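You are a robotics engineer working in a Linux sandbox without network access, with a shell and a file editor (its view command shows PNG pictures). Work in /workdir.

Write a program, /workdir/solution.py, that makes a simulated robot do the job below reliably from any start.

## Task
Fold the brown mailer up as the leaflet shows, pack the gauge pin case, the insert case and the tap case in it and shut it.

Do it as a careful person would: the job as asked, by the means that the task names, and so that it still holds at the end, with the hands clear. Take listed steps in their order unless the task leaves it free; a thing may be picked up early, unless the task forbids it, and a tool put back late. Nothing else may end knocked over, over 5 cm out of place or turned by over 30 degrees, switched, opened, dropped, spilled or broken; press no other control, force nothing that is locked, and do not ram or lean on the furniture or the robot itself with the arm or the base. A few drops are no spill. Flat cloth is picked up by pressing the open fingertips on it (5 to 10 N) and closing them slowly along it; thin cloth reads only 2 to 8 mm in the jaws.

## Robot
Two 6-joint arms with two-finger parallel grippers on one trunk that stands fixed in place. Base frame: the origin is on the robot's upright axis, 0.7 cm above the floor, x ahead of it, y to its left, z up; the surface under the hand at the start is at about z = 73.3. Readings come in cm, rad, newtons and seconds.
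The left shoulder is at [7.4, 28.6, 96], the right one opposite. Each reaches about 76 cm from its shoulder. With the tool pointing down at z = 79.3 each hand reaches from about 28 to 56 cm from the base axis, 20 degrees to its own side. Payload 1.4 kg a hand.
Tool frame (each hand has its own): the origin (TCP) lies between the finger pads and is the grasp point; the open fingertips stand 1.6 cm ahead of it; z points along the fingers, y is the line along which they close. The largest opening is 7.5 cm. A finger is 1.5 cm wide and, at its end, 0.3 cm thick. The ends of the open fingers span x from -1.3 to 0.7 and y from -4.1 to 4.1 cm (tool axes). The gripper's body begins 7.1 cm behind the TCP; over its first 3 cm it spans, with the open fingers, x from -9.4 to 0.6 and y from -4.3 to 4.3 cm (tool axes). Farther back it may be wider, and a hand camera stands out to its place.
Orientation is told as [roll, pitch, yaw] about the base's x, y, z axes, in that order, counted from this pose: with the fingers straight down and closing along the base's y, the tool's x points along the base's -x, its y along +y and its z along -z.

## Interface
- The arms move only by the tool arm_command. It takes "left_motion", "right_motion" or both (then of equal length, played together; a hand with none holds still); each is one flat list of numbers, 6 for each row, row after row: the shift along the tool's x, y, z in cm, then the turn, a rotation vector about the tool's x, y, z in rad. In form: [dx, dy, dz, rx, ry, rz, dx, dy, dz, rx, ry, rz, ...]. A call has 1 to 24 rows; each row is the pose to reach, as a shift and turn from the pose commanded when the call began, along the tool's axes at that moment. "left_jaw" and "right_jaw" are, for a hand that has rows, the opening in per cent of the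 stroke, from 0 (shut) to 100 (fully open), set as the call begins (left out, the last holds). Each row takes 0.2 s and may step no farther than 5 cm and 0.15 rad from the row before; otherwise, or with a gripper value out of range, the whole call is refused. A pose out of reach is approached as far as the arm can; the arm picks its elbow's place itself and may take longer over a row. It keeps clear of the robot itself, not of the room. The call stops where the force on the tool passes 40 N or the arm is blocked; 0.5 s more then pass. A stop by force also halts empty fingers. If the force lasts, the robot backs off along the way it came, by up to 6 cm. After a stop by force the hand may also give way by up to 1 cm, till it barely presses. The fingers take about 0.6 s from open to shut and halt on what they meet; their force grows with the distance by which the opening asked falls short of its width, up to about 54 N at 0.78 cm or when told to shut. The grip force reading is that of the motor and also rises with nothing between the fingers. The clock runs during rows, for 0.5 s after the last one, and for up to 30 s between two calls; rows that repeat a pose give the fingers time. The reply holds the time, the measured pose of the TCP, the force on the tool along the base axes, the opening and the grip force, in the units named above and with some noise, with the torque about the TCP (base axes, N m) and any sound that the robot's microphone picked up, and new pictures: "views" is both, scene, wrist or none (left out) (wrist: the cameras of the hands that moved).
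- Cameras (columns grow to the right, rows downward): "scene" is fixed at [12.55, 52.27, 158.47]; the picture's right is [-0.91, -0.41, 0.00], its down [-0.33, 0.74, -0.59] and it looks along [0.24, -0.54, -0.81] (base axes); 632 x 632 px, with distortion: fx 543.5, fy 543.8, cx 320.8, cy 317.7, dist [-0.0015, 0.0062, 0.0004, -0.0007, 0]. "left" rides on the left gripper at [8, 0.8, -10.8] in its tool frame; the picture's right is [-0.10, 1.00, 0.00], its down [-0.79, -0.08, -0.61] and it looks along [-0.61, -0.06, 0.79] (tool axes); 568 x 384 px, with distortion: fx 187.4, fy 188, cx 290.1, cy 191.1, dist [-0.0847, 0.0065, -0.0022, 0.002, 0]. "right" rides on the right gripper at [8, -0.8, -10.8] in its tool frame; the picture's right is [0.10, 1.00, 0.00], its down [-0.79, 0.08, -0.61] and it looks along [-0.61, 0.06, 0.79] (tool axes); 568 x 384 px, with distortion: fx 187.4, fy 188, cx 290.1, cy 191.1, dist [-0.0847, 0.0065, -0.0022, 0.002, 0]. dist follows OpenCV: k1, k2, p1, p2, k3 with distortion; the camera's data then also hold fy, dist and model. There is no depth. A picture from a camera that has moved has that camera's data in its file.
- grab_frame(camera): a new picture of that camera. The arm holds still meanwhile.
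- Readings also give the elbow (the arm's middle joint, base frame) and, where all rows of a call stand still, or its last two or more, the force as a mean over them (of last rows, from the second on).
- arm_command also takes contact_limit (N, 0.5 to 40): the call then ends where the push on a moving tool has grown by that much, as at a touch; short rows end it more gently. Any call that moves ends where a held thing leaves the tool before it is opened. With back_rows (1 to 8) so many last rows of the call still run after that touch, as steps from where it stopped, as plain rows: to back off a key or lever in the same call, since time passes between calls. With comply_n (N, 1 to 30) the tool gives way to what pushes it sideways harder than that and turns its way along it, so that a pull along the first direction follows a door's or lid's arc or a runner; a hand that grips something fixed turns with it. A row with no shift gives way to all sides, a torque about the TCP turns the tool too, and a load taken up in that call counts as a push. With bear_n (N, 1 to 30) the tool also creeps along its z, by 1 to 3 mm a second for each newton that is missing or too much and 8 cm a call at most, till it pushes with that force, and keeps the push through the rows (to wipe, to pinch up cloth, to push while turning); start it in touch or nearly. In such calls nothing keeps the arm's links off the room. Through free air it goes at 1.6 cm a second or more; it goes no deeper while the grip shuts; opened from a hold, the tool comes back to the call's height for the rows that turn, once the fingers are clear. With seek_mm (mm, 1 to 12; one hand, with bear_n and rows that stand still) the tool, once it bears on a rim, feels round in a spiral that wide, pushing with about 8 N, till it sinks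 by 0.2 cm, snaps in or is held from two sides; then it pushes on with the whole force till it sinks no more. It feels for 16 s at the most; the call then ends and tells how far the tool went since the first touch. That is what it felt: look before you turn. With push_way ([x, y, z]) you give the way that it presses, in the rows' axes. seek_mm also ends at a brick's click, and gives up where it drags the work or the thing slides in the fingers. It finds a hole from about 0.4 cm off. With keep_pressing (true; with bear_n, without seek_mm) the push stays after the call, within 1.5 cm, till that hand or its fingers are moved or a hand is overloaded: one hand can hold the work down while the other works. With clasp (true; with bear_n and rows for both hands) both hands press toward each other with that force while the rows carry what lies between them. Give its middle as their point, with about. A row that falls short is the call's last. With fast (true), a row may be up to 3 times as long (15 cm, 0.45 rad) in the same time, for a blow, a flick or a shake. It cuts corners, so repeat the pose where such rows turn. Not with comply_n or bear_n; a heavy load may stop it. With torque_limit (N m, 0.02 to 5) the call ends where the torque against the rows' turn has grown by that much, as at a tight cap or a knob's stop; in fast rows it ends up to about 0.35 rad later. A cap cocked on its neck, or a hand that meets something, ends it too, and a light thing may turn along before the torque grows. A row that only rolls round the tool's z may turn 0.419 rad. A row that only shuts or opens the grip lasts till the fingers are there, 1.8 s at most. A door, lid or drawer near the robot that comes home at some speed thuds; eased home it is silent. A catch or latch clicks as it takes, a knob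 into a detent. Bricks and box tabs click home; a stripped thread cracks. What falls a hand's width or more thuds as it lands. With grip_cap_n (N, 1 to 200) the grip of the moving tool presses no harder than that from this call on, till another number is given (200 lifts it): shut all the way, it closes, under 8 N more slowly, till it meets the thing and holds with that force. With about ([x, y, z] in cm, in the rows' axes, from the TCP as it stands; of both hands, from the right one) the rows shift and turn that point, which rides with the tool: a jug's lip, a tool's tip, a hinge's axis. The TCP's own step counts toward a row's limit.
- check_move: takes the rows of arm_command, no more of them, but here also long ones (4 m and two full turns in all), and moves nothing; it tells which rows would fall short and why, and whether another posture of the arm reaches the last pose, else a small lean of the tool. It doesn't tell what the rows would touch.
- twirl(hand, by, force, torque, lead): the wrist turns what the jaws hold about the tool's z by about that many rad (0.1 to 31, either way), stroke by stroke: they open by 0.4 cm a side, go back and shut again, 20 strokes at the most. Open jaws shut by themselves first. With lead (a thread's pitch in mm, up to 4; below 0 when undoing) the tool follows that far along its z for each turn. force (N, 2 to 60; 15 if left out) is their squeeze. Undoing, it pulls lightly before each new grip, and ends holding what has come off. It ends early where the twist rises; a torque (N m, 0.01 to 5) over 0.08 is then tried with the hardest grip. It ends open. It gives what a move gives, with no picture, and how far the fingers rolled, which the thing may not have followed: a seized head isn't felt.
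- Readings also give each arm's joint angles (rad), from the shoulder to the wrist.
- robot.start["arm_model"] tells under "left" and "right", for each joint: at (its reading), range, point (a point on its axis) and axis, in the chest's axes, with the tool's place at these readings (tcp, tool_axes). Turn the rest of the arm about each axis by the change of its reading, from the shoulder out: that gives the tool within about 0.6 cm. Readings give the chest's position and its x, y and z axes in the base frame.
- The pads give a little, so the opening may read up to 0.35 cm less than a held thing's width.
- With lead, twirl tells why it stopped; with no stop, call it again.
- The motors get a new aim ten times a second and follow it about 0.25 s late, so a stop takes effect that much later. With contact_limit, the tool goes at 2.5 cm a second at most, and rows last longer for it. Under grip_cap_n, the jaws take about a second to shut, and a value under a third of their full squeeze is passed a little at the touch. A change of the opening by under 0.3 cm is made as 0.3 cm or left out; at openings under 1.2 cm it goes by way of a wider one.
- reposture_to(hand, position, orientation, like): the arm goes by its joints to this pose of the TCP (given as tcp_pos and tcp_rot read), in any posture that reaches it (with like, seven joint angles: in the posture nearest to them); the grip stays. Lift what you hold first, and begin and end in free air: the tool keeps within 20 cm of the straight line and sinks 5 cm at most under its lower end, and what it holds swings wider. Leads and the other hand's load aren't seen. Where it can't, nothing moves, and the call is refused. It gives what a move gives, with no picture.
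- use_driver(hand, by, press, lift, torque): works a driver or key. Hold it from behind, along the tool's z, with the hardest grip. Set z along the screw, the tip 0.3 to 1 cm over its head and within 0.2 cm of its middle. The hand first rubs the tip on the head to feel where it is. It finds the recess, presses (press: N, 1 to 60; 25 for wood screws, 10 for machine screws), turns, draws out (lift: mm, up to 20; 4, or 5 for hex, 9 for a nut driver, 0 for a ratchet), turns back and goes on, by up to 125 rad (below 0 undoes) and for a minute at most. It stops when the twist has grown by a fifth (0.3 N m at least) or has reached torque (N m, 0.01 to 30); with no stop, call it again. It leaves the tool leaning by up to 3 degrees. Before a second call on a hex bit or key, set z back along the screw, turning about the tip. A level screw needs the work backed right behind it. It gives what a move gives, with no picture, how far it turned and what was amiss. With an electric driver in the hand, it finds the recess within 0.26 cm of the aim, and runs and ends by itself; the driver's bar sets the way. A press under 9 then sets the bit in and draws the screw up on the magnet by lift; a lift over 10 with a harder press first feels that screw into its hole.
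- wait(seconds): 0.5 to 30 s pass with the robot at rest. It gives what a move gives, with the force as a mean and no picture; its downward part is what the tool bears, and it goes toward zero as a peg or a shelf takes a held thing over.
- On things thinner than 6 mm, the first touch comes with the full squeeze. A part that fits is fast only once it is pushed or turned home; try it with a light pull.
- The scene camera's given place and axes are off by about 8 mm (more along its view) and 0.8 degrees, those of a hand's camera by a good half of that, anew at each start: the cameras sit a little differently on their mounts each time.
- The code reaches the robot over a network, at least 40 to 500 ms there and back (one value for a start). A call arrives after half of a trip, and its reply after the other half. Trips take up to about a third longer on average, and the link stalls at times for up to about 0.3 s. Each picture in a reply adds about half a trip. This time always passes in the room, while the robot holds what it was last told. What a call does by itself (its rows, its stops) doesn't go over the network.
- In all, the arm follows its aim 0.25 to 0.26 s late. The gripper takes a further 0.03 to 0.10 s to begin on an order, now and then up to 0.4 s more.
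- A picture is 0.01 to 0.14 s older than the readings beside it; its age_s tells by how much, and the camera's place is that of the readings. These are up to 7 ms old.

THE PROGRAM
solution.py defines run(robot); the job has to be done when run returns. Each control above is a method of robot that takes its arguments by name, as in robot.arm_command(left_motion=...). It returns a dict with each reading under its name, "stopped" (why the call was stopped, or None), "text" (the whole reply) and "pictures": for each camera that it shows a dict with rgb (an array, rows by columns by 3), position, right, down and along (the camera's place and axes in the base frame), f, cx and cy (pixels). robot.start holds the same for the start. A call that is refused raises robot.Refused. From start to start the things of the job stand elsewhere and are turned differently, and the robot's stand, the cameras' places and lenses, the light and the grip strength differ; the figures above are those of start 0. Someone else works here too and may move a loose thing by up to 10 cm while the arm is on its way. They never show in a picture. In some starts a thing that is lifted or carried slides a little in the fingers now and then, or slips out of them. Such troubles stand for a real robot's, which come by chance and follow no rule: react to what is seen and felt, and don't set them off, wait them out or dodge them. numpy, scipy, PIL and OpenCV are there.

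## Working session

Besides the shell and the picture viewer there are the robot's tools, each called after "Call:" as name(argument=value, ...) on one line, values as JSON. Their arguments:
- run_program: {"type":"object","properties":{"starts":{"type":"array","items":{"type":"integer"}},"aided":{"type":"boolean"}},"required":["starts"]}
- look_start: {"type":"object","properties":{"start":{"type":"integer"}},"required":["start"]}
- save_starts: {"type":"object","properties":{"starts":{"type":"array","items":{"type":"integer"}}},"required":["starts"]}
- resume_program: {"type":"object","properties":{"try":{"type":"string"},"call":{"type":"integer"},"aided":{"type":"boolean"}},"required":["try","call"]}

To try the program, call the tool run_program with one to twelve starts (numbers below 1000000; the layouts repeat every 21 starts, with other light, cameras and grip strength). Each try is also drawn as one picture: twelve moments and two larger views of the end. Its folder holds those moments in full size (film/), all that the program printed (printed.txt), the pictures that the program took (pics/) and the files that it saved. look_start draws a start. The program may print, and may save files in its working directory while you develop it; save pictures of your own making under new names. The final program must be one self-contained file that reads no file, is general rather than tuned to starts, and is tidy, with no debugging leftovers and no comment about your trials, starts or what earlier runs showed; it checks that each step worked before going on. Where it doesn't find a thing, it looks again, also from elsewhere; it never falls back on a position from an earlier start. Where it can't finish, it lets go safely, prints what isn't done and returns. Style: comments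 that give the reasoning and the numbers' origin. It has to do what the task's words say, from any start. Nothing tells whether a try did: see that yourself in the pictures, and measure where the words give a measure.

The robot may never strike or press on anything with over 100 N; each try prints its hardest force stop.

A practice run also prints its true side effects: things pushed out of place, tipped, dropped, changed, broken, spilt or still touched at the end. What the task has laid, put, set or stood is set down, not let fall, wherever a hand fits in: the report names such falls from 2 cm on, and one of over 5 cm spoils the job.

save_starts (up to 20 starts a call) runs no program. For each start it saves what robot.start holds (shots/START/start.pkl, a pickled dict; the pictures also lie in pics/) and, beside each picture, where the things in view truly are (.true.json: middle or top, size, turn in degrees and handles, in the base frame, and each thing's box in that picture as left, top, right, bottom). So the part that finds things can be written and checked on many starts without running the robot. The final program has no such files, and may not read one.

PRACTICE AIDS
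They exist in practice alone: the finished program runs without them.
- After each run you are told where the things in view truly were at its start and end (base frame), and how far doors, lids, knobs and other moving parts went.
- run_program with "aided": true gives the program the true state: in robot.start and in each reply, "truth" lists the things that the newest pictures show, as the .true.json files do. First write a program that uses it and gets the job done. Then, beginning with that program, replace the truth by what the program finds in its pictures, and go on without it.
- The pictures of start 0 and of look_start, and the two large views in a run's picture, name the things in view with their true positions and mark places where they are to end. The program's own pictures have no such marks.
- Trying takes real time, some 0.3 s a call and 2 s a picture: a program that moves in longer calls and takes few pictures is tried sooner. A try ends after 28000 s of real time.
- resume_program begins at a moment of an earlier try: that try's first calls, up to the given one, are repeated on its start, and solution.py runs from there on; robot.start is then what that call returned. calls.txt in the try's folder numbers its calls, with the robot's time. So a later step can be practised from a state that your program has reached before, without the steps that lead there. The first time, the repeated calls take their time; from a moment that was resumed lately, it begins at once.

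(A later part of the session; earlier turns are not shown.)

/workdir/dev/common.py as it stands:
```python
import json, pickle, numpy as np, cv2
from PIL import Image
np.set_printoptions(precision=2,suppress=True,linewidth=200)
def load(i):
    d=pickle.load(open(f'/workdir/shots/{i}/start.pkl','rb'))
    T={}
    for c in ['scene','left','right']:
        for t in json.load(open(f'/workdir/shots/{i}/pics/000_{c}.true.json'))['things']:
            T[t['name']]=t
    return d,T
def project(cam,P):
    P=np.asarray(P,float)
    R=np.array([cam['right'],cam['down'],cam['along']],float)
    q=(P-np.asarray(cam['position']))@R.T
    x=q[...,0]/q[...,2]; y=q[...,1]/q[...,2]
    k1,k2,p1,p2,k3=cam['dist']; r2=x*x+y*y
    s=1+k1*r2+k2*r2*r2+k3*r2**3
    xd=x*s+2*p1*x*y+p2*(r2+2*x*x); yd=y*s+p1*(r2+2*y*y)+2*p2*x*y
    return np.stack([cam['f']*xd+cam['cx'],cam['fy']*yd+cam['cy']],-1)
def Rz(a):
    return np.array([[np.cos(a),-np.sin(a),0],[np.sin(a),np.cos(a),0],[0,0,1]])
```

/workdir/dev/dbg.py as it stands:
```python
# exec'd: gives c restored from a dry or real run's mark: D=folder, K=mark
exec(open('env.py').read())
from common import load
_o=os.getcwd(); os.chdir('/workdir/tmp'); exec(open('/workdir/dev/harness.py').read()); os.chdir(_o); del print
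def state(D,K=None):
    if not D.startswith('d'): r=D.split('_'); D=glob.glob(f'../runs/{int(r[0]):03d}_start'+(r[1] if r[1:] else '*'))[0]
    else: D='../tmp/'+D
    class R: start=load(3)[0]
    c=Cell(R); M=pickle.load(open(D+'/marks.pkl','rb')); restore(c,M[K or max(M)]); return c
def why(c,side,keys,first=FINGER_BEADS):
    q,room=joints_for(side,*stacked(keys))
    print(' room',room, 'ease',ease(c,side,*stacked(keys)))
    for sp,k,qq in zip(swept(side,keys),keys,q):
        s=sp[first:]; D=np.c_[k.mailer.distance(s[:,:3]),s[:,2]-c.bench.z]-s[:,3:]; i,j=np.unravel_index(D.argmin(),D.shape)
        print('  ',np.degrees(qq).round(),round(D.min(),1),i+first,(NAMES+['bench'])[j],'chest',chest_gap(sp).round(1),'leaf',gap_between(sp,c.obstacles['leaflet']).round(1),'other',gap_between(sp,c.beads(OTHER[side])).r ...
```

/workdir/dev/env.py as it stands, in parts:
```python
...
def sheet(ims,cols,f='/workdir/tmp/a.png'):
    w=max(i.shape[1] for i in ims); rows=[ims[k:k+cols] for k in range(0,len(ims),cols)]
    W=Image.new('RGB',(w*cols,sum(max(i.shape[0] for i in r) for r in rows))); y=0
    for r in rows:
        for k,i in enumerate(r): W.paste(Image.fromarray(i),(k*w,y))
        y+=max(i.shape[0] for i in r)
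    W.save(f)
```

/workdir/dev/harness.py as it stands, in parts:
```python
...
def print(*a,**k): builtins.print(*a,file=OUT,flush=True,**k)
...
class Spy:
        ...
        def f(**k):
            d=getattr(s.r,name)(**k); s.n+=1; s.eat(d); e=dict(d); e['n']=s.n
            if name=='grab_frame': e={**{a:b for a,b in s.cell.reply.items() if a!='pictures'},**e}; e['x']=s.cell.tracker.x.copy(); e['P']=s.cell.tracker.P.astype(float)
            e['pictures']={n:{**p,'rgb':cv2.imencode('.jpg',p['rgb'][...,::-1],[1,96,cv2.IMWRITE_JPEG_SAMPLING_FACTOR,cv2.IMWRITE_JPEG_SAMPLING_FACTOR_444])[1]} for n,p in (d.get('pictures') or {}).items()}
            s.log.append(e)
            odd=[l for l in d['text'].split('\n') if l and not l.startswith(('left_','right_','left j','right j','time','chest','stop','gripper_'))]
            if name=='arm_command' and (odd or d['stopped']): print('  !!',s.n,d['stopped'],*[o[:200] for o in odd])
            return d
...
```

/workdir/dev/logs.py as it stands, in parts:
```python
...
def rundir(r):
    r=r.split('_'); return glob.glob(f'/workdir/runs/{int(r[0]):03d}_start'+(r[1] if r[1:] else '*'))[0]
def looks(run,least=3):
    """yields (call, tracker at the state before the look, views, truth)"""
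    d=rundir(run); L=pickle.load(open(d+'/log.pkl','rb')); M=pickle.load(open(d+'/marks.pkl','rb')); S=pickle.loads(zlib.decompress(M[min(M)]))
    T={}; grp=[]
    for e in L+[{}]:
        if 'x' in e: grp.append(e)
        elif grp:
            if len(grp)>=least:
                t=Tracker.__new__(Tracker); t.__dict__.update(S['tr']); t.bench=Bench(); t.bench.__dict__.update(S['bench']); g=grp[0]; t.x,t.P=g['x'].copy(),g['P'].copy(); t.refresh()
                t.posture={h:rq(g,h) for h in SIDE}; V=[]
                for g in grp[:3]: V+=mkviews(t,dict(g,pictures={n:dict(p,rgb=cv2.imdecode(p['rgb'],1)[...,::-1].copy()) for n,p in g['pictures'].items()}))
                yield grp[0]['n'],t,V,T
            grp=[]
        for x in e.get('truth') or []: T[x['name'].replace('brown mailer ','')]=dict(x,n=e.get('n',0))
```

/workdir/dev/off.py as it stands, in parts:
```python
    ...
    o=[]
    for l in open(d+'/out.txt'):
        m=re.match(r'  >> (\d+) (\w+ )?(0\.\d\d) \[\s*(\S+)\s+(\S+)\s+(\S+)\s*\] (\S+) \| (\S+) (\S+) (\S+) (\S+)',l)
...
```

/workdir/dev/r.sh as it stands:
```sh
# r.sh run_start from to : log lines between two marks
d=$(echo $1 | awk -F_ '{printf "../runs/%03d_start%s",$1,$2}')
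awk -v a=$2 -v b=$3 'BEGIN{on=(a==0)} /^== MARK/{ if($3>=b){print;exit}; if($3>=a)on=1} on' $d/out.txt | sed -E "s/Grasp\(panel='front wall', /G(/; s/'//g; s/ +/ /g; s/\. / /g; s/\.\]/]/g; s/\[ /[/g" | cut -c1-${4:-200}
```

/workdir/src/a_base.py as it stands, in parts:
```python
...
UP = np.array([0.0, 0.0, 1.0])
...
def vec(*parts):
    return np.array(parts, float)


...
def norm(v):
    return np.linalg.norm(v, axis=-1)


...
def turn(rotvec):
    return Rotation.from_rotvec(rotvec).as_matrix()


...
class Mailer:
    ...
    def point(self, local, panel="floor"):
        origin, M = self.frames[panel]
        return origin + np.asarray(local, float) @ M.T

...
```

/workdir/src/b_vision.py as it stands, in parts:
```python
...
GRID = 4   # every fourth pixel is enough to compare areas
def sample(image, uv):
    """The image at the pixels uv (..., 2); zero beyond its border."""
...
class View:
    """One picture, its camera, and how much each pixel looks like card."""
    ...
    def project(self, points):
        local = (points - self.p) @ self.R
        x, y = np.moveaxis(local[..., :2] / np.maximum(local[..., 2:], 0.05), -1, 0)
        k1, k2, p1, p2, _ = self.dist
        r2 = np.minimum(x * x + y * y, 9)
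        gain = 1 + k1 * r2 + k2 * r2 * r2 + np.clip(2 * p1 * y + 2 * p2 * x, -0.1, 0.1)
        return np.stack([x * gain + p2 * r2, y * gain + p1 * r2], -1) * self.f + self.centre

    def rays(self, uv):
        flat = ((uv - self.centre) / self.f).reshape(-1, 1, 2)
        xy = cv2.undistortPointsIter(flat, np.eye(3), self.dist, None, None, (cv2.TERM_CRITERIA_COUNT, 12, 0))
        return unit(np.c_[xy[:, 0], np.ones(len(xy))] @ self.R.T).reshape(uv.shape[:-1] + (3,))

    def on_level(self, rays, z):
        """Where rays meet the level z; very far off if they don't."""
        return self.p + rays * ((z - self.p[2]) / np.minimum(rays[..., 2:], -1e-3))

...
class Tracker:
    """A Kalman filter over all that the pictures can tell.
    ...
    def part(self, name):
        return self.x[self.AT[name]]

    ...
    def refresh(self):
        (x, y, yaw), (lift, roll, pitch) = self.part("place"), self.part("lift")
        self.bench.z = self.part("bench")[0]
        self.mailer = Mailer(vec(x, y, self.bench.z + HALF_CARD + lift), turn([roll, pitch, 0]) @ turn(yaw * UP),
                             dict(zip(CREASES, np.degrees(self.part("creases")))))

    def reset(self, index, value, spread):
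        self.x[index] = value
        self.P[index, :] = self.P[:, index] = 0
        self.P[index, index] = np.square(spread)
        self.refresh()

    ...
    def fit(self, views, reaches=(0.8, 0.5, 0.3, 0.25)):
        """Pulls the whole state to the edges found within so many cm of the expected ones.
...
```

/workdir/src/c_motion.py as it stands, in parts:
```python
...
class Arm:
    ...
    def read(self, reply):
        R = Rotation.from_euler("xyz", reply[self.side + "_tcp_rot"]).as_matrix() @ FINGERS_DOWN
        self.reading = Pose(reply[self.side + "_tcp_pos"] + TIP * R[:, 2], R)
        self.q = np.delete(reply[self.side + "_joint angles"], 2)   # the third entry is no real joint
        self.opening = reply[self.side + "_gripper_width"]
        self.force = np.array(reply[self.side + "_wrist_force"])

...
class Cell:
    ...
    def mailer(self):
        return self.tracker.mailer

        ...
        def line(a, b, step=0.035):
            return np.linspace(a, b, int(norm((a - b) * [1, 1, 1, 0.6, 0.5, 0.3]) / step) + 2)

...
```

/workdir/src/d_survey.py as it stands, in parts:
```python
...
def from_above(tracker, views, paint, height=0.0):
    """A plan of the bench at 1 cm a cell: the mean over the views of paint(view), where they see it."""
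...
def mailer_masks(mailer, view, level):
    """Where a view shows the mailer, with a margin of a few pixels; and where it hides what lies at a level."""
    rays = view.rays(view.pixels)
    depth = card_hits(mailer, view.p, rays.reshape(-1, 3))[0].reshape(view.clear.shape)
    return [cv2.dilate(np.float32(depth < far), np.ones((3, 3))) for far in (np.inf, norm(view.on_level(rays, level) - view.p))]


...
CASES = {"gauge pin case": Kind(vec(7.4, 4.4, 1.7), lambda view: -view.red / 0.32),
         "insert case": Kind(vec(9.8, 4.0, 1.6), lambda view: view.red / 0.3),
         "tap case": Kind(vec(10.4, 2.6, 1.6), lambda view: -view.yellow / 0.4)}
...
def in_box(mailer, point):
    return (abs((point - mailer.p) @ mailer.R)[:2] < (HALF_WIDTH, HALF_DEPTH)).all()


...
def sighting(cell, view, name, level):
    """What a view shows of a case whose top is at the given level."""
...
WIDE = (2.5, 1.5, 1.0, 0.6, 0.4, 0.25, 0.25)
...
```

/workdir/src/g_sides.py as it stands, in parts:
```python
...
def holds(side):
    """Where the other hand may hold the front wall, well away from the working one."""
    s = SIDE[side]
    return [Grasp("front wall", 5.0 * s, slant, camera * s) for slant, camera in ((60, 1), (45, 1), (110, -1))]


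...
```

```bash
cd /workdir/dev; sed -n '/^class Bench/,/^def \|^class [A-Z][a-df-z]/p' ../src/b_vision.py | head -24; sed -n '/^def find_blank/,/^Kind/p' ../src/d_survey.py; cat > t.py <<'E'
exec(open('dbg.py').read()); exec(open('logs.py').read())
PLAN=np.stack(np.meshgrid(np.arange(0,110.),np.arange(-100,101.),indexing='ij'),-1)
ims=[]
for r in sorted(glob.glob('../runs/05[13]_*')):
    r=r[8:].replace('start',''); c=state(r); V=[]
    for k,t,W,T in looks(r,2):
        if k>24: break
        V+=W
    t.x=state(r,min(pickle.load(open(rundir(r)+'/marks.pkl','rb')))).tracker.x; t.refresh()
    im=np.dstack([from_above(t,V,lambda v:v.rgb[...,i]) for i in range(3)]).astype('uint8')[::-1,::-1]; im=cv2.resize(im,None,fx=1.8,fy=1.8)
    for y in(-60,-40,40,60): cv2.line(im,(int((100-y)*1.8),0),(int((100-y)*1.8),200),(255,0,0),1)
    cv2.putText(im,r,(3,14),0,.5,(255,255,0)); ims.append(im)
sheet(ims,4)
E
python3 t.py
```

```text
class Bench:
    """The work top: its height, its near edge (x = edge + slope * y), and its free depth."""

    def __init__(self):
        self.z, self.edge, self.slope, self.depth = 74.0, 15.0, 0.0, 65.0

    def inward(self, points):
        return points[..., 0] - self.edge - self.slope * points[..., 1]

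    def holds(self, points):
        return (self.inward(points) > 1) & (self.inward(points) < self.depth) & (abs(points[..., 1]) < 65)


def spans(**sizes):
def find_blank(tracker, views):
    """x, y and yaw of the flat blank: its outline is tried at every place and turn."""
    plan = from_above(tracker, views, lambda view: 2 * view.card * (view.light > 4.4) - 1)
    found = []
    for yaw in np.radians(np.arange(0, 360, 3)):
        shape = np.zeros((71, 71), np.float32)
        for panel in PANELS.values():
            cv2.fillPoly(shape, [np.int32(np.round((panel.outline @ turn(yaw * UP).T)[:, 1::-1] + 35))], 1)
        match = cv2.filter2D(plan, -1, 2 * shape - cv2.dilate(shape, np.ones((7, 7))), borderType=cv2.BORDER_CONSTANT)
        found.append((match.max(), *PLAN.reshape(-1, 2)[match.argmax()], yaw))
    return max(found)[1:]


def find_bench_edge(tracker, views):
    """The near edge is the line along which all views get darker toward the robot.
    Lines on the floor show at a different place in each view."""
    y = np.arange(-40, 41.0)
    edge, slope = (grid.reshape(-1, 1) for grid in np.meshgrid(np.arange(12, 46, 0.5), np.arange(-0.3, 0.3, 0.015)))
    line = np.stack(np.broadcast_arrays(edge + slope * y, y, tracker.bench.z), -1)
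    step = 0.0
    for view in views:
        tracker.aim(view)
        behind, before = view.project(line + [1, 0, 0]), view.project(line - [1, 0, 0])
        seen = sample(view.clear, before / GRID) * (sample(view.vote, behind / GRID) < -0.9)
        seen *= (sample(view.light, behind) > 4.6) & (unit(line - view.p) @ view.R[:, 2] > 0.4)
        step += (seen * np.clip(sample(view.light, behind) - sample(view.light, before) - 0.08, -0.2, 0.2)).sum(1)
    tracker.bench.edge, tracker.bench.slope = edge[step.argmax(), 0], slope[step.argmax(), 0]


def mailer_masks(mailer, view, level):
    """Where a view shows the mailer, with a margin of a few pixels; and where it hides what lies at a level."""
    rays = view.rays(view.pixels)
    depth = card_hits(mailer, view.p, rays.reshape(-1, 3))[0].reshape(view.clear.shape)
    return [cv2.dilate(np.float32(depth < far), np.ones((3, 3))) for far in (np.inf, norm(view.on_level(rays, level) - view.p))]


def find_leaflet(cell, view):
    """The bench is smooth, so the leaflet is the largest patch of lines behind the blank."""
    lines = abs(cv2.GaussianBlur(view.light, (0, 0), 0.8) - cv2.GaussianBlur(view.light, (0, 0), 3)) > 0.025
    plan = from_above(cell.tracker, [view], lambda _: cv2.blur(np.float32(lines), (5, 5))) > 0.25
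    spots = np.dstack([PLAN, np.full(PLAN.shape[:2], cell.bench.z)])
    plan &= cell.bench.holds(PLAN) & (cell.bench.inward(PLAN) > 30) & (cell.mailer.distance(spots).min(-1) > 2)
    count, labels = cv2.connectedComponents(np.uint8(plan))
    sizes = np.bincount(labels[plan], minlength=count)
    sheet = np.zeros(plan.shape, np.uint8)
    if sizes.max() > 110:   # more than a case covers
        cv2.fillConvexPoly(sheet, cv2.convexHull(np.argwhere(labels == sizes.argmax())[:, ::-1]), 1)
    sheet = np.maximum.accumulate(sheet, 0)
    cell.free = cell.bench.holds(PLAN + [2, 0]) & (cv2.dilate(sheet, np.ones((3, 3))) == 0)
    rim = spots[(sheet > cv2.erode(sheet, np.ones((3, 3)))) & (PLAN.sum(-1) % 3 == 0) & (PLAN[..., 0] < 85)]
    # It leans back by some 30 degrees; the beads stand a little steeper than that.
    cell.obstacles["leaflet"] = beads(rim + [3, 0, 0], rim + [14, 0, 24], 6, 3.0).reshape(-1, 4)


# Each case's size, and how much a pixel has its colour (about 1): green, orange and purple.
Kind = namedtuple("Kind", "size tint")
```

View /workdir/tmp/a.png

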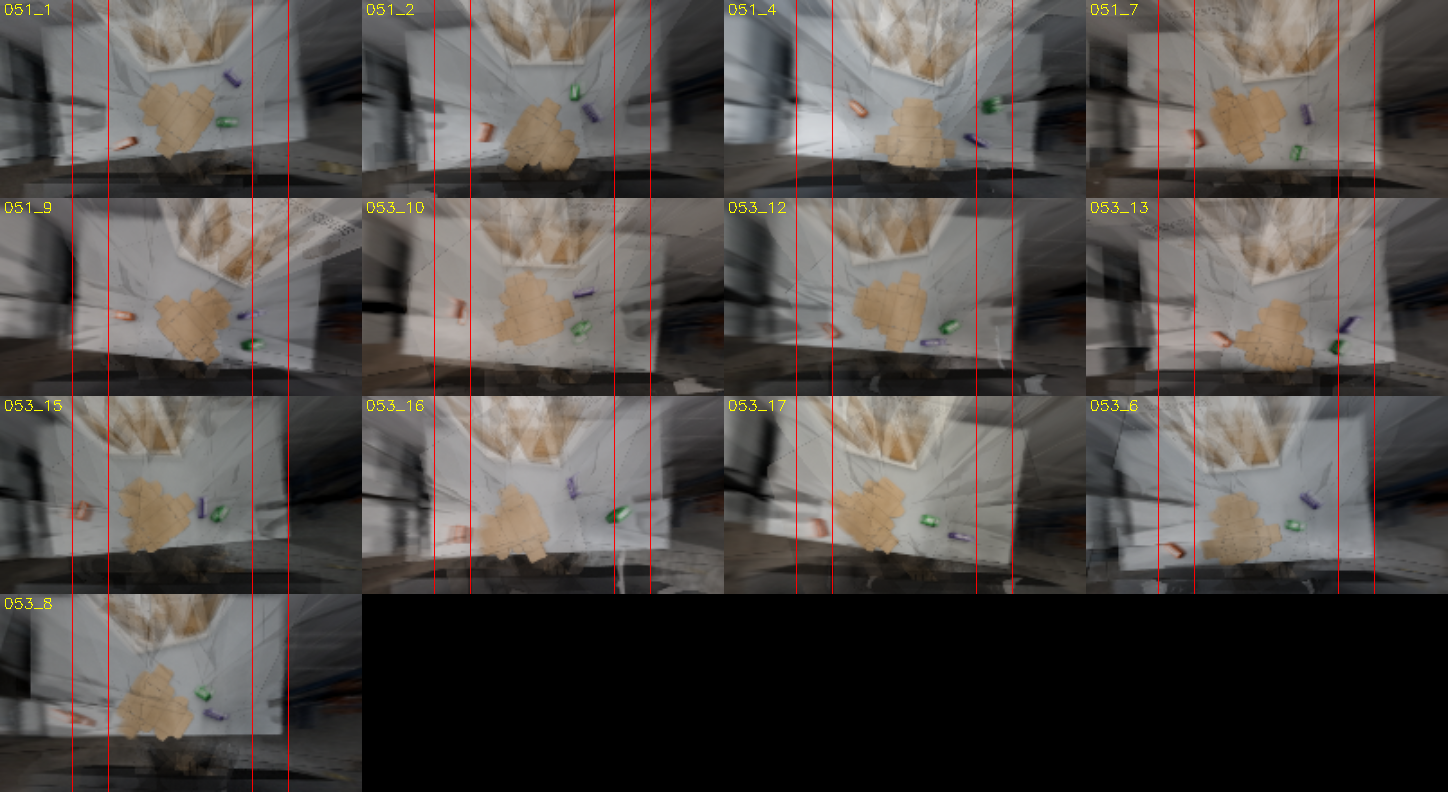

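```bash
cd /workdir/dev; f(){ sh r.sh $1 $2 $3 175 | grep -v "^ >>\|TROUBLE\|carried\|^ carry\|gripped" | sed -E 's/flip: 3.14[0-9]*/F/; s/\] F \[.*//; s/ t [0-9.]+ cpu.*//; s/^( cs [0-9]+ [a-z ]+[0-9.]+) \[[^]]*\]( [0-9]+ \|) \[[^]]*\]/\1\2/' | paste -sd' ' | sed 's/== MARK/\n==/g'; echo; }; f 53_12 492 725; f 53_8 579 806; f 53_17 623 801; f 53_16 631 695; f 53_6 563 694; f 53_13 516 697
```

```text
== 492 lock the right side wall  pack {name: gauge pin case, slant: 33, side: right, yaw: -90}  pick gauge pin case right {slant: 33, F, tilt: 0, room: 2.6}  cs 499 gauge 0.63 173 | 171.0 0  slid -0.7210090117838455  518 r down at [4.6 0.4 1.5] err [-0.7 -0 0.3] [0 1 1  cs 525 gauge 0.50 1 | 2.0 0 [5.1 1.7 0.1] [4.9 0.6 1 ] 
== 525 pack the gauge pin case  pack {name: gauge pin case, slant: 40, side: left, yaw: -90}  pick gauge pin case left {slant: 40, F, tilt: 13, room: 1.2}  cs 534 gauge 0.69 2 | 2.0 0 [5 0.7 0.2] [4.9 0.6 1 ]  slid -0.1714824313550789  558 l down at [5 0.9 1.4] err [-0.3 0.5 0.2] [1 1 -0  cs 567 gauge 0.43 0 | 179.0 0 [5.3 1.2 0.2] [5 0.7 1 ] 
== 567 pack the gauge pin case  pack {name: insert case, slant: 10, side: left, yaw: 180}  pick insert case left {slant: 10, F, tilt: 0, room: 2.6}  cs 588 inser 0.72 49 | 48.0 0  slid 0.3857222794292978  610 l down at [-2.2 2.2 1.1] err [-0 0.1 0.1] [0 -0 0  cs 617 inser 0.34 111 | 109.0 0 [-2.8 -1.4 0.1] [-2.2 2.1 1 ] 
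== 617 pack the insert case  pack {name: tap case, slant: 25, side: right, yaw: 0}  pick tap case right {slant: 25, F, tilt: 0, room: 2.6}  cs 641 tap c 0.63 167 | 166.0 0  slid -0.4179057890961637  663 r down at [-2.6 -2.1 0.9] err [-0.4 -0.2 0.2] [-0 0 0  cs 670 tap c 0.40 62 | 61.0 0 [-2.2 -2.2 0.1] [-2.6 -1.9 1 ] 
== 670 pack the tap case  pack {name: insert case, slant: 25, side: right, yaw: 0}  pick insert case right {slant: 25, flip: 0, tilt: 0, room: 1.2}  cs 676 inser 0.64 63 | 62.0 0 [-2.4 2.1 0.1] [-2.4 2.2 1 ] pack the insert case: the insert case is not where it was  wing left {side: left, lean: 42}  718 l top at [-5.1 3.4 12 ] err [0.2 -0.8 -0.1] [-3 -1 -1 
== 725 fold the left lid wing


== 579 pack the gauge pin case  pack {name: insert case, slant: 10, side: left, yaw: 180}  pick insert case left {slant: 10, F, tilt: 0, room: 2.6}  cs 602 inser 0.75 66 | 67.0 0  slid 0.029810612315474216  624 l down at [-2.1 2 1.2] err [0.1 -0.1 0.2] [-0 -0 -0  cs 631 inser 0.32 109 | 110.0 0 [-5.3 1.8 -0.1] [-1.7 1.7 1 ] 
== 631 pack the insert case  pack {name: insert case, slant: 10, side: left, yaw: 180}  pick insert case left {slant: 10, F, tilt: -13, room: 1.2}  cs 640 inser 0.58 110 | 110.0 0 [-1.8 2 0.1] [-1.7 1.7 1 ] pack the insert case: the insert case is not where it was  pack {name: tap case, slant: 38, side: right, yaw: 0}  pick tap case right {slant: 38, F, tilt: 0, room: 2.6}  cs 674 tap c 0.62 163 | 163.0 0  slid -1.6105957962769075  695 r down at [34.9 13.8 0.6] err [0.1 -0.1 0.1] [0 0 -0  cs 698 tap c 0.70 168 | 169.0 0 
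== 698 pack the tap case  pack {name: tap case, slant: 38, side: right, yaw: 0}  pick tap case right {slant: 38, F, tilt: 0, room: 2.6}  cs 704 tap c 0.60 169 | 169.0 0  slid -1.5683288467541576  725 r down at [35 13.8 0.6] err [0.1 -0 0.1] [-0 0 0  cs 728 tap c 0.69 169 | 170.0 0 
== 728 pack the tap case  pack {name: tap case, slant: 25, side: right, yaw: 0}  pick tap case right {slant: 25, F, tilt: 0, room: 2.6}  cs 734 tap c 0.62 169 | 170.0 0  slid -0.2112464663458571  755 r down at [-3.3 -1.6 2.2] err [-1.1 0.3 1.5] [1 2 -0 pack the tap case: the tap case is not to be seen  cs 768 tap c 0.65 62 | 62.0 0 [-3.9 -1.6 0.2] [-3.2 -1.7 1 ]  wing left {side: left, lean: 42}  799 l top at [-4.9 3.4 11.5] err [0.5 -0.8 -0.5] [-3 -0 -1 
== 806 fold the left lid wing


== 623 pack the gauge pin case  pack {name: insert case, slant: 10, side: left, yaw: 180}  pick insert case left {slant: 10, F, tilt: 0, room: 2.6}  cs 645 inser 0.72 12 | 14.0 0  slid 0.5982684449800644  663 l down at [-2.3 2 1.1] err [-0.1 -0.1 0.1] [0 0 -0  cs 670 inser 0.22 97 | 101.0 0 [-5.3 2.2 -0.1] [-2.2 1.9 0.9] 
== 670 pack the insert case  pack {name: tap case, slant: 10, side: right, yaw: 0}  pick tap case right {slant: 10, F, tilt: 0, room: 2.6}  cs 692 tap c 0.68 153 | 154.0 0  slid -0.9241927930367773  715 r down at [-2.2 -2 0.9] err [0 -0.1 0.2] [-0 -0 0  cs 723 tap c 0.44 72 | 74.0 0 [-2.7 -2 0.1] [-2.3 -1.8 0.9] 
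== 723 pack the tap case  pack {name: insert case, slant: 25, side: right, yaw: 0}  pick insert case right {slant: 25, flip: 0, tilt: 13, room: 0.7}  cs 729 inser 0.61 72 | 75.0 0 [-2.8 2.4 0.1] [-2.4 2.5 0.9]  slid -0.5793526763853158  752 r down at [-2.5 2.3 1.5] err [-0.3 0.2 0.4] [0 1 0  cs 759 inser 0.31 70 | 72.0 0 [-2.4 2.2 0.1] [-2.2 2.4 0.9] 
== 759 pack the insert case  wing left {side: left, lean: 42}  794 l top at [-5.4 3.9 12.4] err [-0.1 -0.4 0.3] [-1 0 -1 
== 801 fold the left lid wing


== 631 pack the gauge pin case  pack {name: insert case, slant: 10, side: left, yaw: 180}  pick insert case left {slant: 10, F, tilt: 0, room: 2.6}  cs 655 inser 0.30 109 | 170.0 0 pack the insert case: the insert case is not where it was  pack {name: insert case, slant: 10, side: left, yaw: 180}  pick insert case left {slant: 10, F, tilt: 0, room: 2.6}  cs 661 inser 0.30 109 | 170.0 0 pack the insert case: the insert case is not where it was  pack {name: insert case, slant: 25, side: left, yaw: 180}  pick insert case left {slant: 25, F, tilt: 0, room: 2.6}  cs 667 inser 0.75 172 | 170.0 0  slid -0.49514741375771276  688 l down at [-2.4 2.1 1.1] err [-0.2 0 0 ] [-0 0 -0  cs 695 inser 0.50 107 | 104.0 0 [-2 1.8 0.1] [-1.9 1.9 1 ] 
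== 695 pack the insert case


== 563 pack the gauge pin case  pick insert case left {slant: 0, F, tilt: -13, room: 1.2}  cs 565 inser 0.70 52 | 51.0 0  577 l down at [-52.7 -16.3 0.9] err [-0 0 0.8] [0 -0 -0  cs 580 inser 0.71 49 | 50.0 0  pack {name: insert case, slant: 10, side: left, yaw: 180}  pick insert case left {slant: 10, F, tilt: 0, room: 2.6}  cs 600 inser 0.75 50 | 50.0 0  slid 0.21407777720623322  622 l down at [-2.3 2.1 1.1] err [-0.1 0 0.1] [0 0 0  cs 629 inser 0.30 108 | 109.0 0 [-3.2 -1.6 0.2] [-2.6 1.7 0.9] 
== 629 pack the insert case  pack {name: insert case, slant: 10, side: left, yaw: 180}  pick insert case left {slant: 10, F, tilt: 0, room: 0.7}  cs 637 inser 0.60 110 | 109.0 0 [-2.5 1.5 0.2] [-2.6 1.7 0.9] pack the insert case: the insert case is not where it was  pack {name: tap case, slant: 25, side: right, yaw: 0}  pick tap case right {slant: 25, F, tilt: 0, room: 2.6}  cs 662 tap c 0.67 171 | 171.0 0  slid -0.906111011951209  686 r down at [-2.5 -1.9 1.2] err [-0.3 -0 0.5] [-0 0 -0  cs 694 tap c 0.44 61 | 61.0 0 [-2.4 -2 0.2] [-2.4 -1.9 0.9] 
== 694 pack the tap case


== 516 lock the right side wall  pick gauge pin case right {slant: 0, F, tilt: 13, room: 1.2}  cs 521 gauge 0.69 145 | 146.0 0  !! 527 stopped in row 1 (right hand): the held thing left the tool; the commanded pose is now the measured one pack the gauge pin case: the right hand was stopped on its way  531 r down at [56.8 -3.8 0.6] err [-0.3 0.4 0.5] [1 0 1  cs 534 gauge 0.42 68 | 157.0 0  fetch gauge pin case {side: right, veer: 0, lean: 0, camera: 1}  cs 544 gauge 0.75 151 | 153.0 0  pack {name: gauge pin case, slant: 33, side: right, yaw: -90}  pick gauge pin case right {slant: 33, F, tilt: 13, room: 1.2}  cs 546 gauge 0.72 152 | 153.0 0  slid -0.37369474806328995  569 r down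 at [4.9 0.4 1.6] err [-0.4 0 0.4] [1 0 0  cs 576 gauge 0.55 178 | 0.0 0 [5.2 -0.1 0.2] [4.9 -0 1 ] 
== 576 pack the gauge pin case  pack {name: insert case, slant: 10, side: left, yaw: 180}  pick insert case left {slant: 10, F, tilt: 0, room: 2.6}  cs 599 inser 0.72 21 | 23.0 0  slid -0.18908861440446856  624 l down at [-2.1 2.3 1.3] err [0.1 0.2 0.3] [0 0 0  cs 632 inser 0.53 108 | 110.0 0 [-2 2.1 0.2] [-1.6 2.1 1 ] 
== 632 pack the insert case  pack {name: tap case, slant: 25, side: right, yaw: 0}  pick tap case right {slant: 25, F, tilt: 0, room: 2.6}  cs 656 tap c 0.61 124 | 126.0 0 pack the tap case: the tap case is not where it was  pack {name: tap case, slant: 25, side: right, yaw: 0}  pick tap case right {slant: 25, F, tilt: 0, room: 2.6}  cs 663 tap c 0.66 124 | 126.0 0  slid -0.966838880722972  689 r down at [-2.7 -1.8 1.4] err [-0.5 0.1 0.6] [-0 1 0  cs 697 tap c 0.44 62 | 63.0 0 [-2.6 -2.1 0.1] [-2.7 -1.9 1 ] 
== 697 pack the tap case
```

```bash
cd /workdir/dev; cat > mp.py <<'E'
# usage: mp.py cols scale run:call[,call..] ...   crops around the mailer when scale<0
exec(open('logs.py').read())
ims=[]; k=float(sys.argv[2])
for a in sys.argv[3:]:
    r,calls=a.split(':'); L=pickle.load(open(rundir(r)+'/log.pkl','rb'))
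    for a in calls.split(','):
        e=[e for e in L if e.get('n')==int(a)][0]
        for n,p in e['pictures'].items():
            im=cv2.imdecode(p['rgb'],1)[...,::-1]; im=(255*(im/255)**.8).astype('uint8')
            if n=='scene' or k<0:
                v=View(n,{**p,'rgb':im}); x=e['x'][Tracker.AT['place']]; u=v.project(vec(x[0],x[1],77)); h=v.f[0]/((vec(x[0],x[1],77)-v.p)@v.R[:,2])*15; z=192/h
                im=cv2.warpAffine(im,np.array([[z,0,192-z*u[0]],[0,z,192-z*u[1]]]),(384,384),flags=cv2.INTER_CUBIC)
            im=cv2.resize(im,None,fx=abs(k),fy=abs(k),interpolation=cv2.INTER_AREA); cv2.putText(im,r+':'+a+n[0],(3,14),0,.5,(255,255,0)); ims.append(im)
sheet(ims,int(sys.argv[1]))
E
python3 mp.py 6 -0.66 53_12:615,616,617 53_8:629,630,631 53_17:668,669,670 53_8:760,761,762; cp ../tmp/a.png ../tmp/b.png; python3 mp.py 3 0.8 53_16:655 53_13:534,521
```

```text
(no output)
```

View /workdir/tmp/b.png

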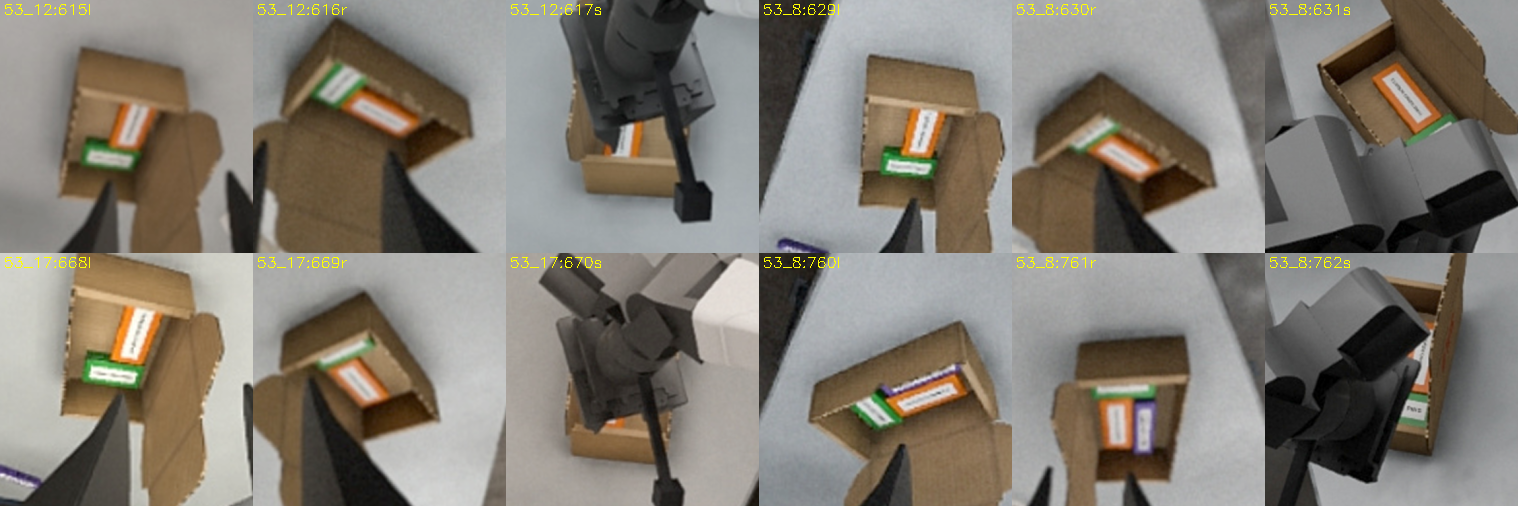

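View /workdir/tmp/a.png

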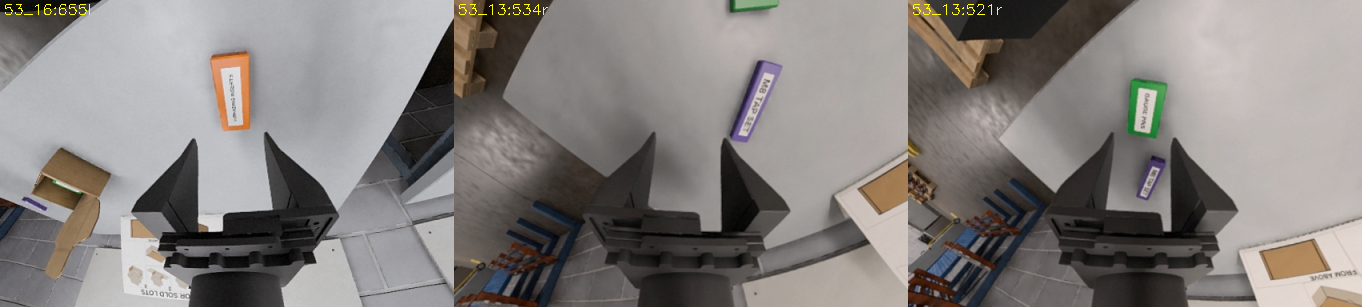

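```bash
cd /workdir/dev; cat > mkcs.py <<'E'
# builds a test set of case sightings
exec(open('dbg.py').read()); exec(open('logs.py').read())
import re
for d in sorted(glob.glob('../runs/'+sys.argv[1])):
    run=d[8:].replace('start',''); M=pickle.load(open(d+'/marks.pkl','rb')); c=state(run,min(M)); out=[]; txt=open(d+'/out.txt').read(); last=-99
    for k,t,V,T in looks(run,1):
        if k<min(M): continue
        m=T['brown mailer']
        if T.get('lid',{}).get('now',0)>20 or T.get('left lid wing',{}).get('now',0)>40 or m['tilt']>2: continue
        loc={n:(np.array(T[n]['centre'])-m['centre'])@turn(np.radians(m['yaw'])*UP) for n in CASES if n in T}
        boxed=any(abs(l[0])<9 and abs(l[1])<5 for l in loc.values()); rec=re.search(f'>> ({"|".join(map(str,range(k,k+8)))}) recovered',txt); cs=f'cs {k+len(V)-1} ' in txt
        if len(V)>1 and not(cs or (rec or boxed) and k>last+40): continue
        if len(V)==1 and V[0].name=='scene' or len(V)==2: continue
        if len(V)==3: t.reset(t.AT['place'],t.part('place'),vec(1,1,.08)); t.fit(V,WIDE[1:]); last=k
        off=t.mailer.p-m['centre']
        if norm(off)>2.2: continue
        tr={n:(t.mailer.point(l),np.radians(T[n]['yaw']-m['yaw'])+t.mailer.place[2],T[n]['n']>=k) for n,l in loc.items() if l[2]<1.5}
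        for v in V: v.__dict__={a:b for a,b in v.__dict__.items() if a in('name','p','R','f','centre','dist','q','clear','light','red','yellow')}; v.light,v.red,v.yellow=(np.float16(a) for a in(v.light,v.red,v.yellow))
        out.append((k,t.x.copy(),[v.__dict__ for v in V],tr))
    pickle.dump(out,open(f'../tmp/cs_{run}.pkl','wb')); print(run,len(out),end='; ')
E
(OMP_NUM_THREADS=1 python3 mkcs.py '051_start[129]' & OMP_NUM_THREADS=1 python3 mkcs.py '053_*'; wait); cat > cs.py <<'E'
exec(open('dbg.py').read()); exec(open('logs.py').read())
def items(run):
    c=state(run,min(pickle.load(open(rundir(run)+'/marks.pkl','rb'))))
    c.free&=c.bench.holds(PLAN+[2,0])
    for k,x,W,tr in pickle.load(open(f'../tmp/cs_{run}.pkl','rb')):
        c.tracker.x=x; c.tracker.refresh(); V=[]
        for w in W:
            v=View.__new__(View); v.__dict__=dict(w); v.light,v.red,v.yellow=(np.float32(a) for a in(v.light,v.red,v.yellow)); r,cc=v.light.shape
            v.pixels=np.stack(np.meshgrid(np.arange(0,cc,GRID),np.arange(0,r,GRID)),-1); V.append(v)
        yield c,k,V,tr
E
cat > t.py <<'E'
exec(open('cs.py').read())
ims=[]
for run,K,n in(('053_12',615,'insert case'),('053_8',629,'insert case'),('053_17',668,'insert case'),('053_8',760,'tap case')):
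  for c,k,V,tr in items(run):
    if k!=K: continue
    for v in V:
        s=sighting(c,v,n,c.bench.z+1.6); o=cv2.resize(s.open_to,v.light.shape[::-1]); im=np.uint8(255*np.dstack([s.paint,np.clip(v.red/.9,0,1),.6*(1-o)]))
        P=c.mailer.p+2*UP; u=v.project(P); z=125/(v.f[0]/((P-v.p)@v.R[:,2])*12); ims.append(cv2.warpAffine(im,np.array([[z,0,125-z*u[0]],[0,z,125-z*u[1]]]),(250,250)))
        p,y,_=tr[n]; print(run,v.name,[round(float(sample(v.red,v.project(q[None]))[0]),2) for q in(p+turn(y*UP)@vec(0,1.6,.8),p+turn(y*UP)@vec(0,-1.6,.8),c.mailer.point((-2,-2,0)),c.mailer.point((0,5,4)))])
sheet(ims,6)
E
python3 t.py
```

```text
051_1 48; 051_2 38; 051_9 69; 053_10 22; 053_12 17; 053_13 20; 053_15 21; 053_16 17; 053_17 18; 053_6 17; 053_8 26; 053_12 left [0.6, 0.62, 0.2, 0.27]
053_12 right [0.44, 0.5, 0.24, 0.26]
053_12 scene [0.66, -0.01, 0.22, 0.02]
053_8 left [0.64, 0.67, 0.19, 0.28]
053_8 right [0.47, 0.47, 0.28, 0.17]
053_8 scene [0.64, 0.69, 0.24, 0.32]
053_17 left [0.66, 0.64, 0.21, 0.28]
053_17 right [0.48, 0.47, 0.22, 0.31]
053_17 scene [0.06, 0.04, 0.04, 0.05]
```

View /workdir/tmp/a.png

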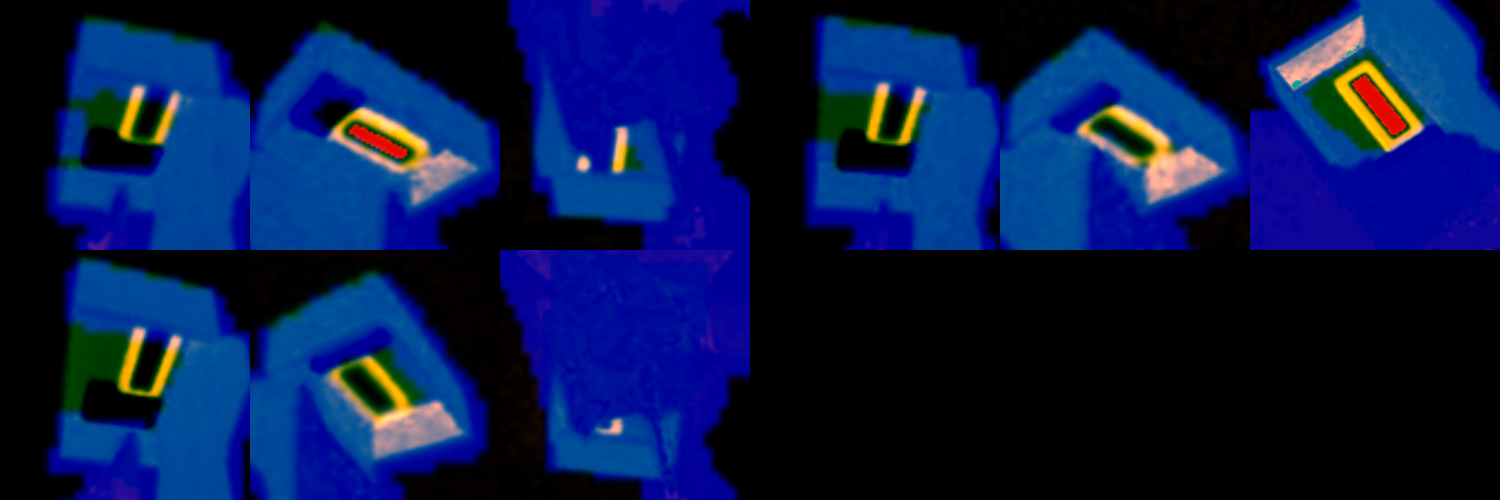

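```bash
cd /workdir/dev; cat > t.py <<'E'
exec(open('cs.py').read())
for run in('051_1','051_2','051_9','053_12','053_8','053_17','053_6','053_13','053_16'):
  A=[];B=[]
  for c,k,V,tr in items(run):
    if 'insert case' not in tr or not in_box(c.mailer,tr['insert case'][0]): continue
    for v in V:
        s=sighting(c,v,'insert case',c.bench.z+1.6); R=v.light+(2*v.red+v.yellow)/3
        uv=np.argwhere((s.paint>.6)&(v.red>.4))[:,::-1]
        if not len(uv): continue
        P=v.on_level(v.rays(np.float32(uv)),c.bench.z+1.6); p,y,_=tr['insert case']; L=abs((P-p)@turn(y*UP)); on=(L[:,0]<5)&(L[:,1]<2); card=cv2.resize(mailer_masks(c.mailer,v,0)[0],R.shape[::-1])[uv[:,1],uv[:,0]]>.9
        off=card&((L[:,0]>6.5)|(L[:,1]>3.5)); r=R[uv[:,1],uv[:,0]]
        if on.sum()>20: A.append(np.percentile(r[on],15))
        if off.sum()>20: B.append(np.percentile(r[off],90))
  print(run,'case',np.percentile(A,[0,10,50]),'wall',np.percentile(B,[50,90,100]) if B else '')
E
python3 t.py
```

```text
051_1 case [4.14 4.23 4.64] wall [3.76 4.52 4.84]
051_2 case [4.79 4.81 4.92] wall 
051_9 case [4.65 4.73 4.96] wall [4.66 4.66 4.66]
053_12 case [3.98 4.13 4.76] wall [3.87 3.96 3.98]
053_8 case [3.58 4.11 4.91] wall [3.85 4.03 4.03]
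053_17 case [4.29 4.48 4.98] wall [3.95 4.15 4.16]
053_6 case [4.53 4.54 4.97] wall [3.94 4.15 4.2 ]
053_13 case [4.82 4.87 4.97] wall [4.63 4.63 4.63]
053_16 case [4.86 4.9  5.08] wall [4.17 4.17 4.17]
```

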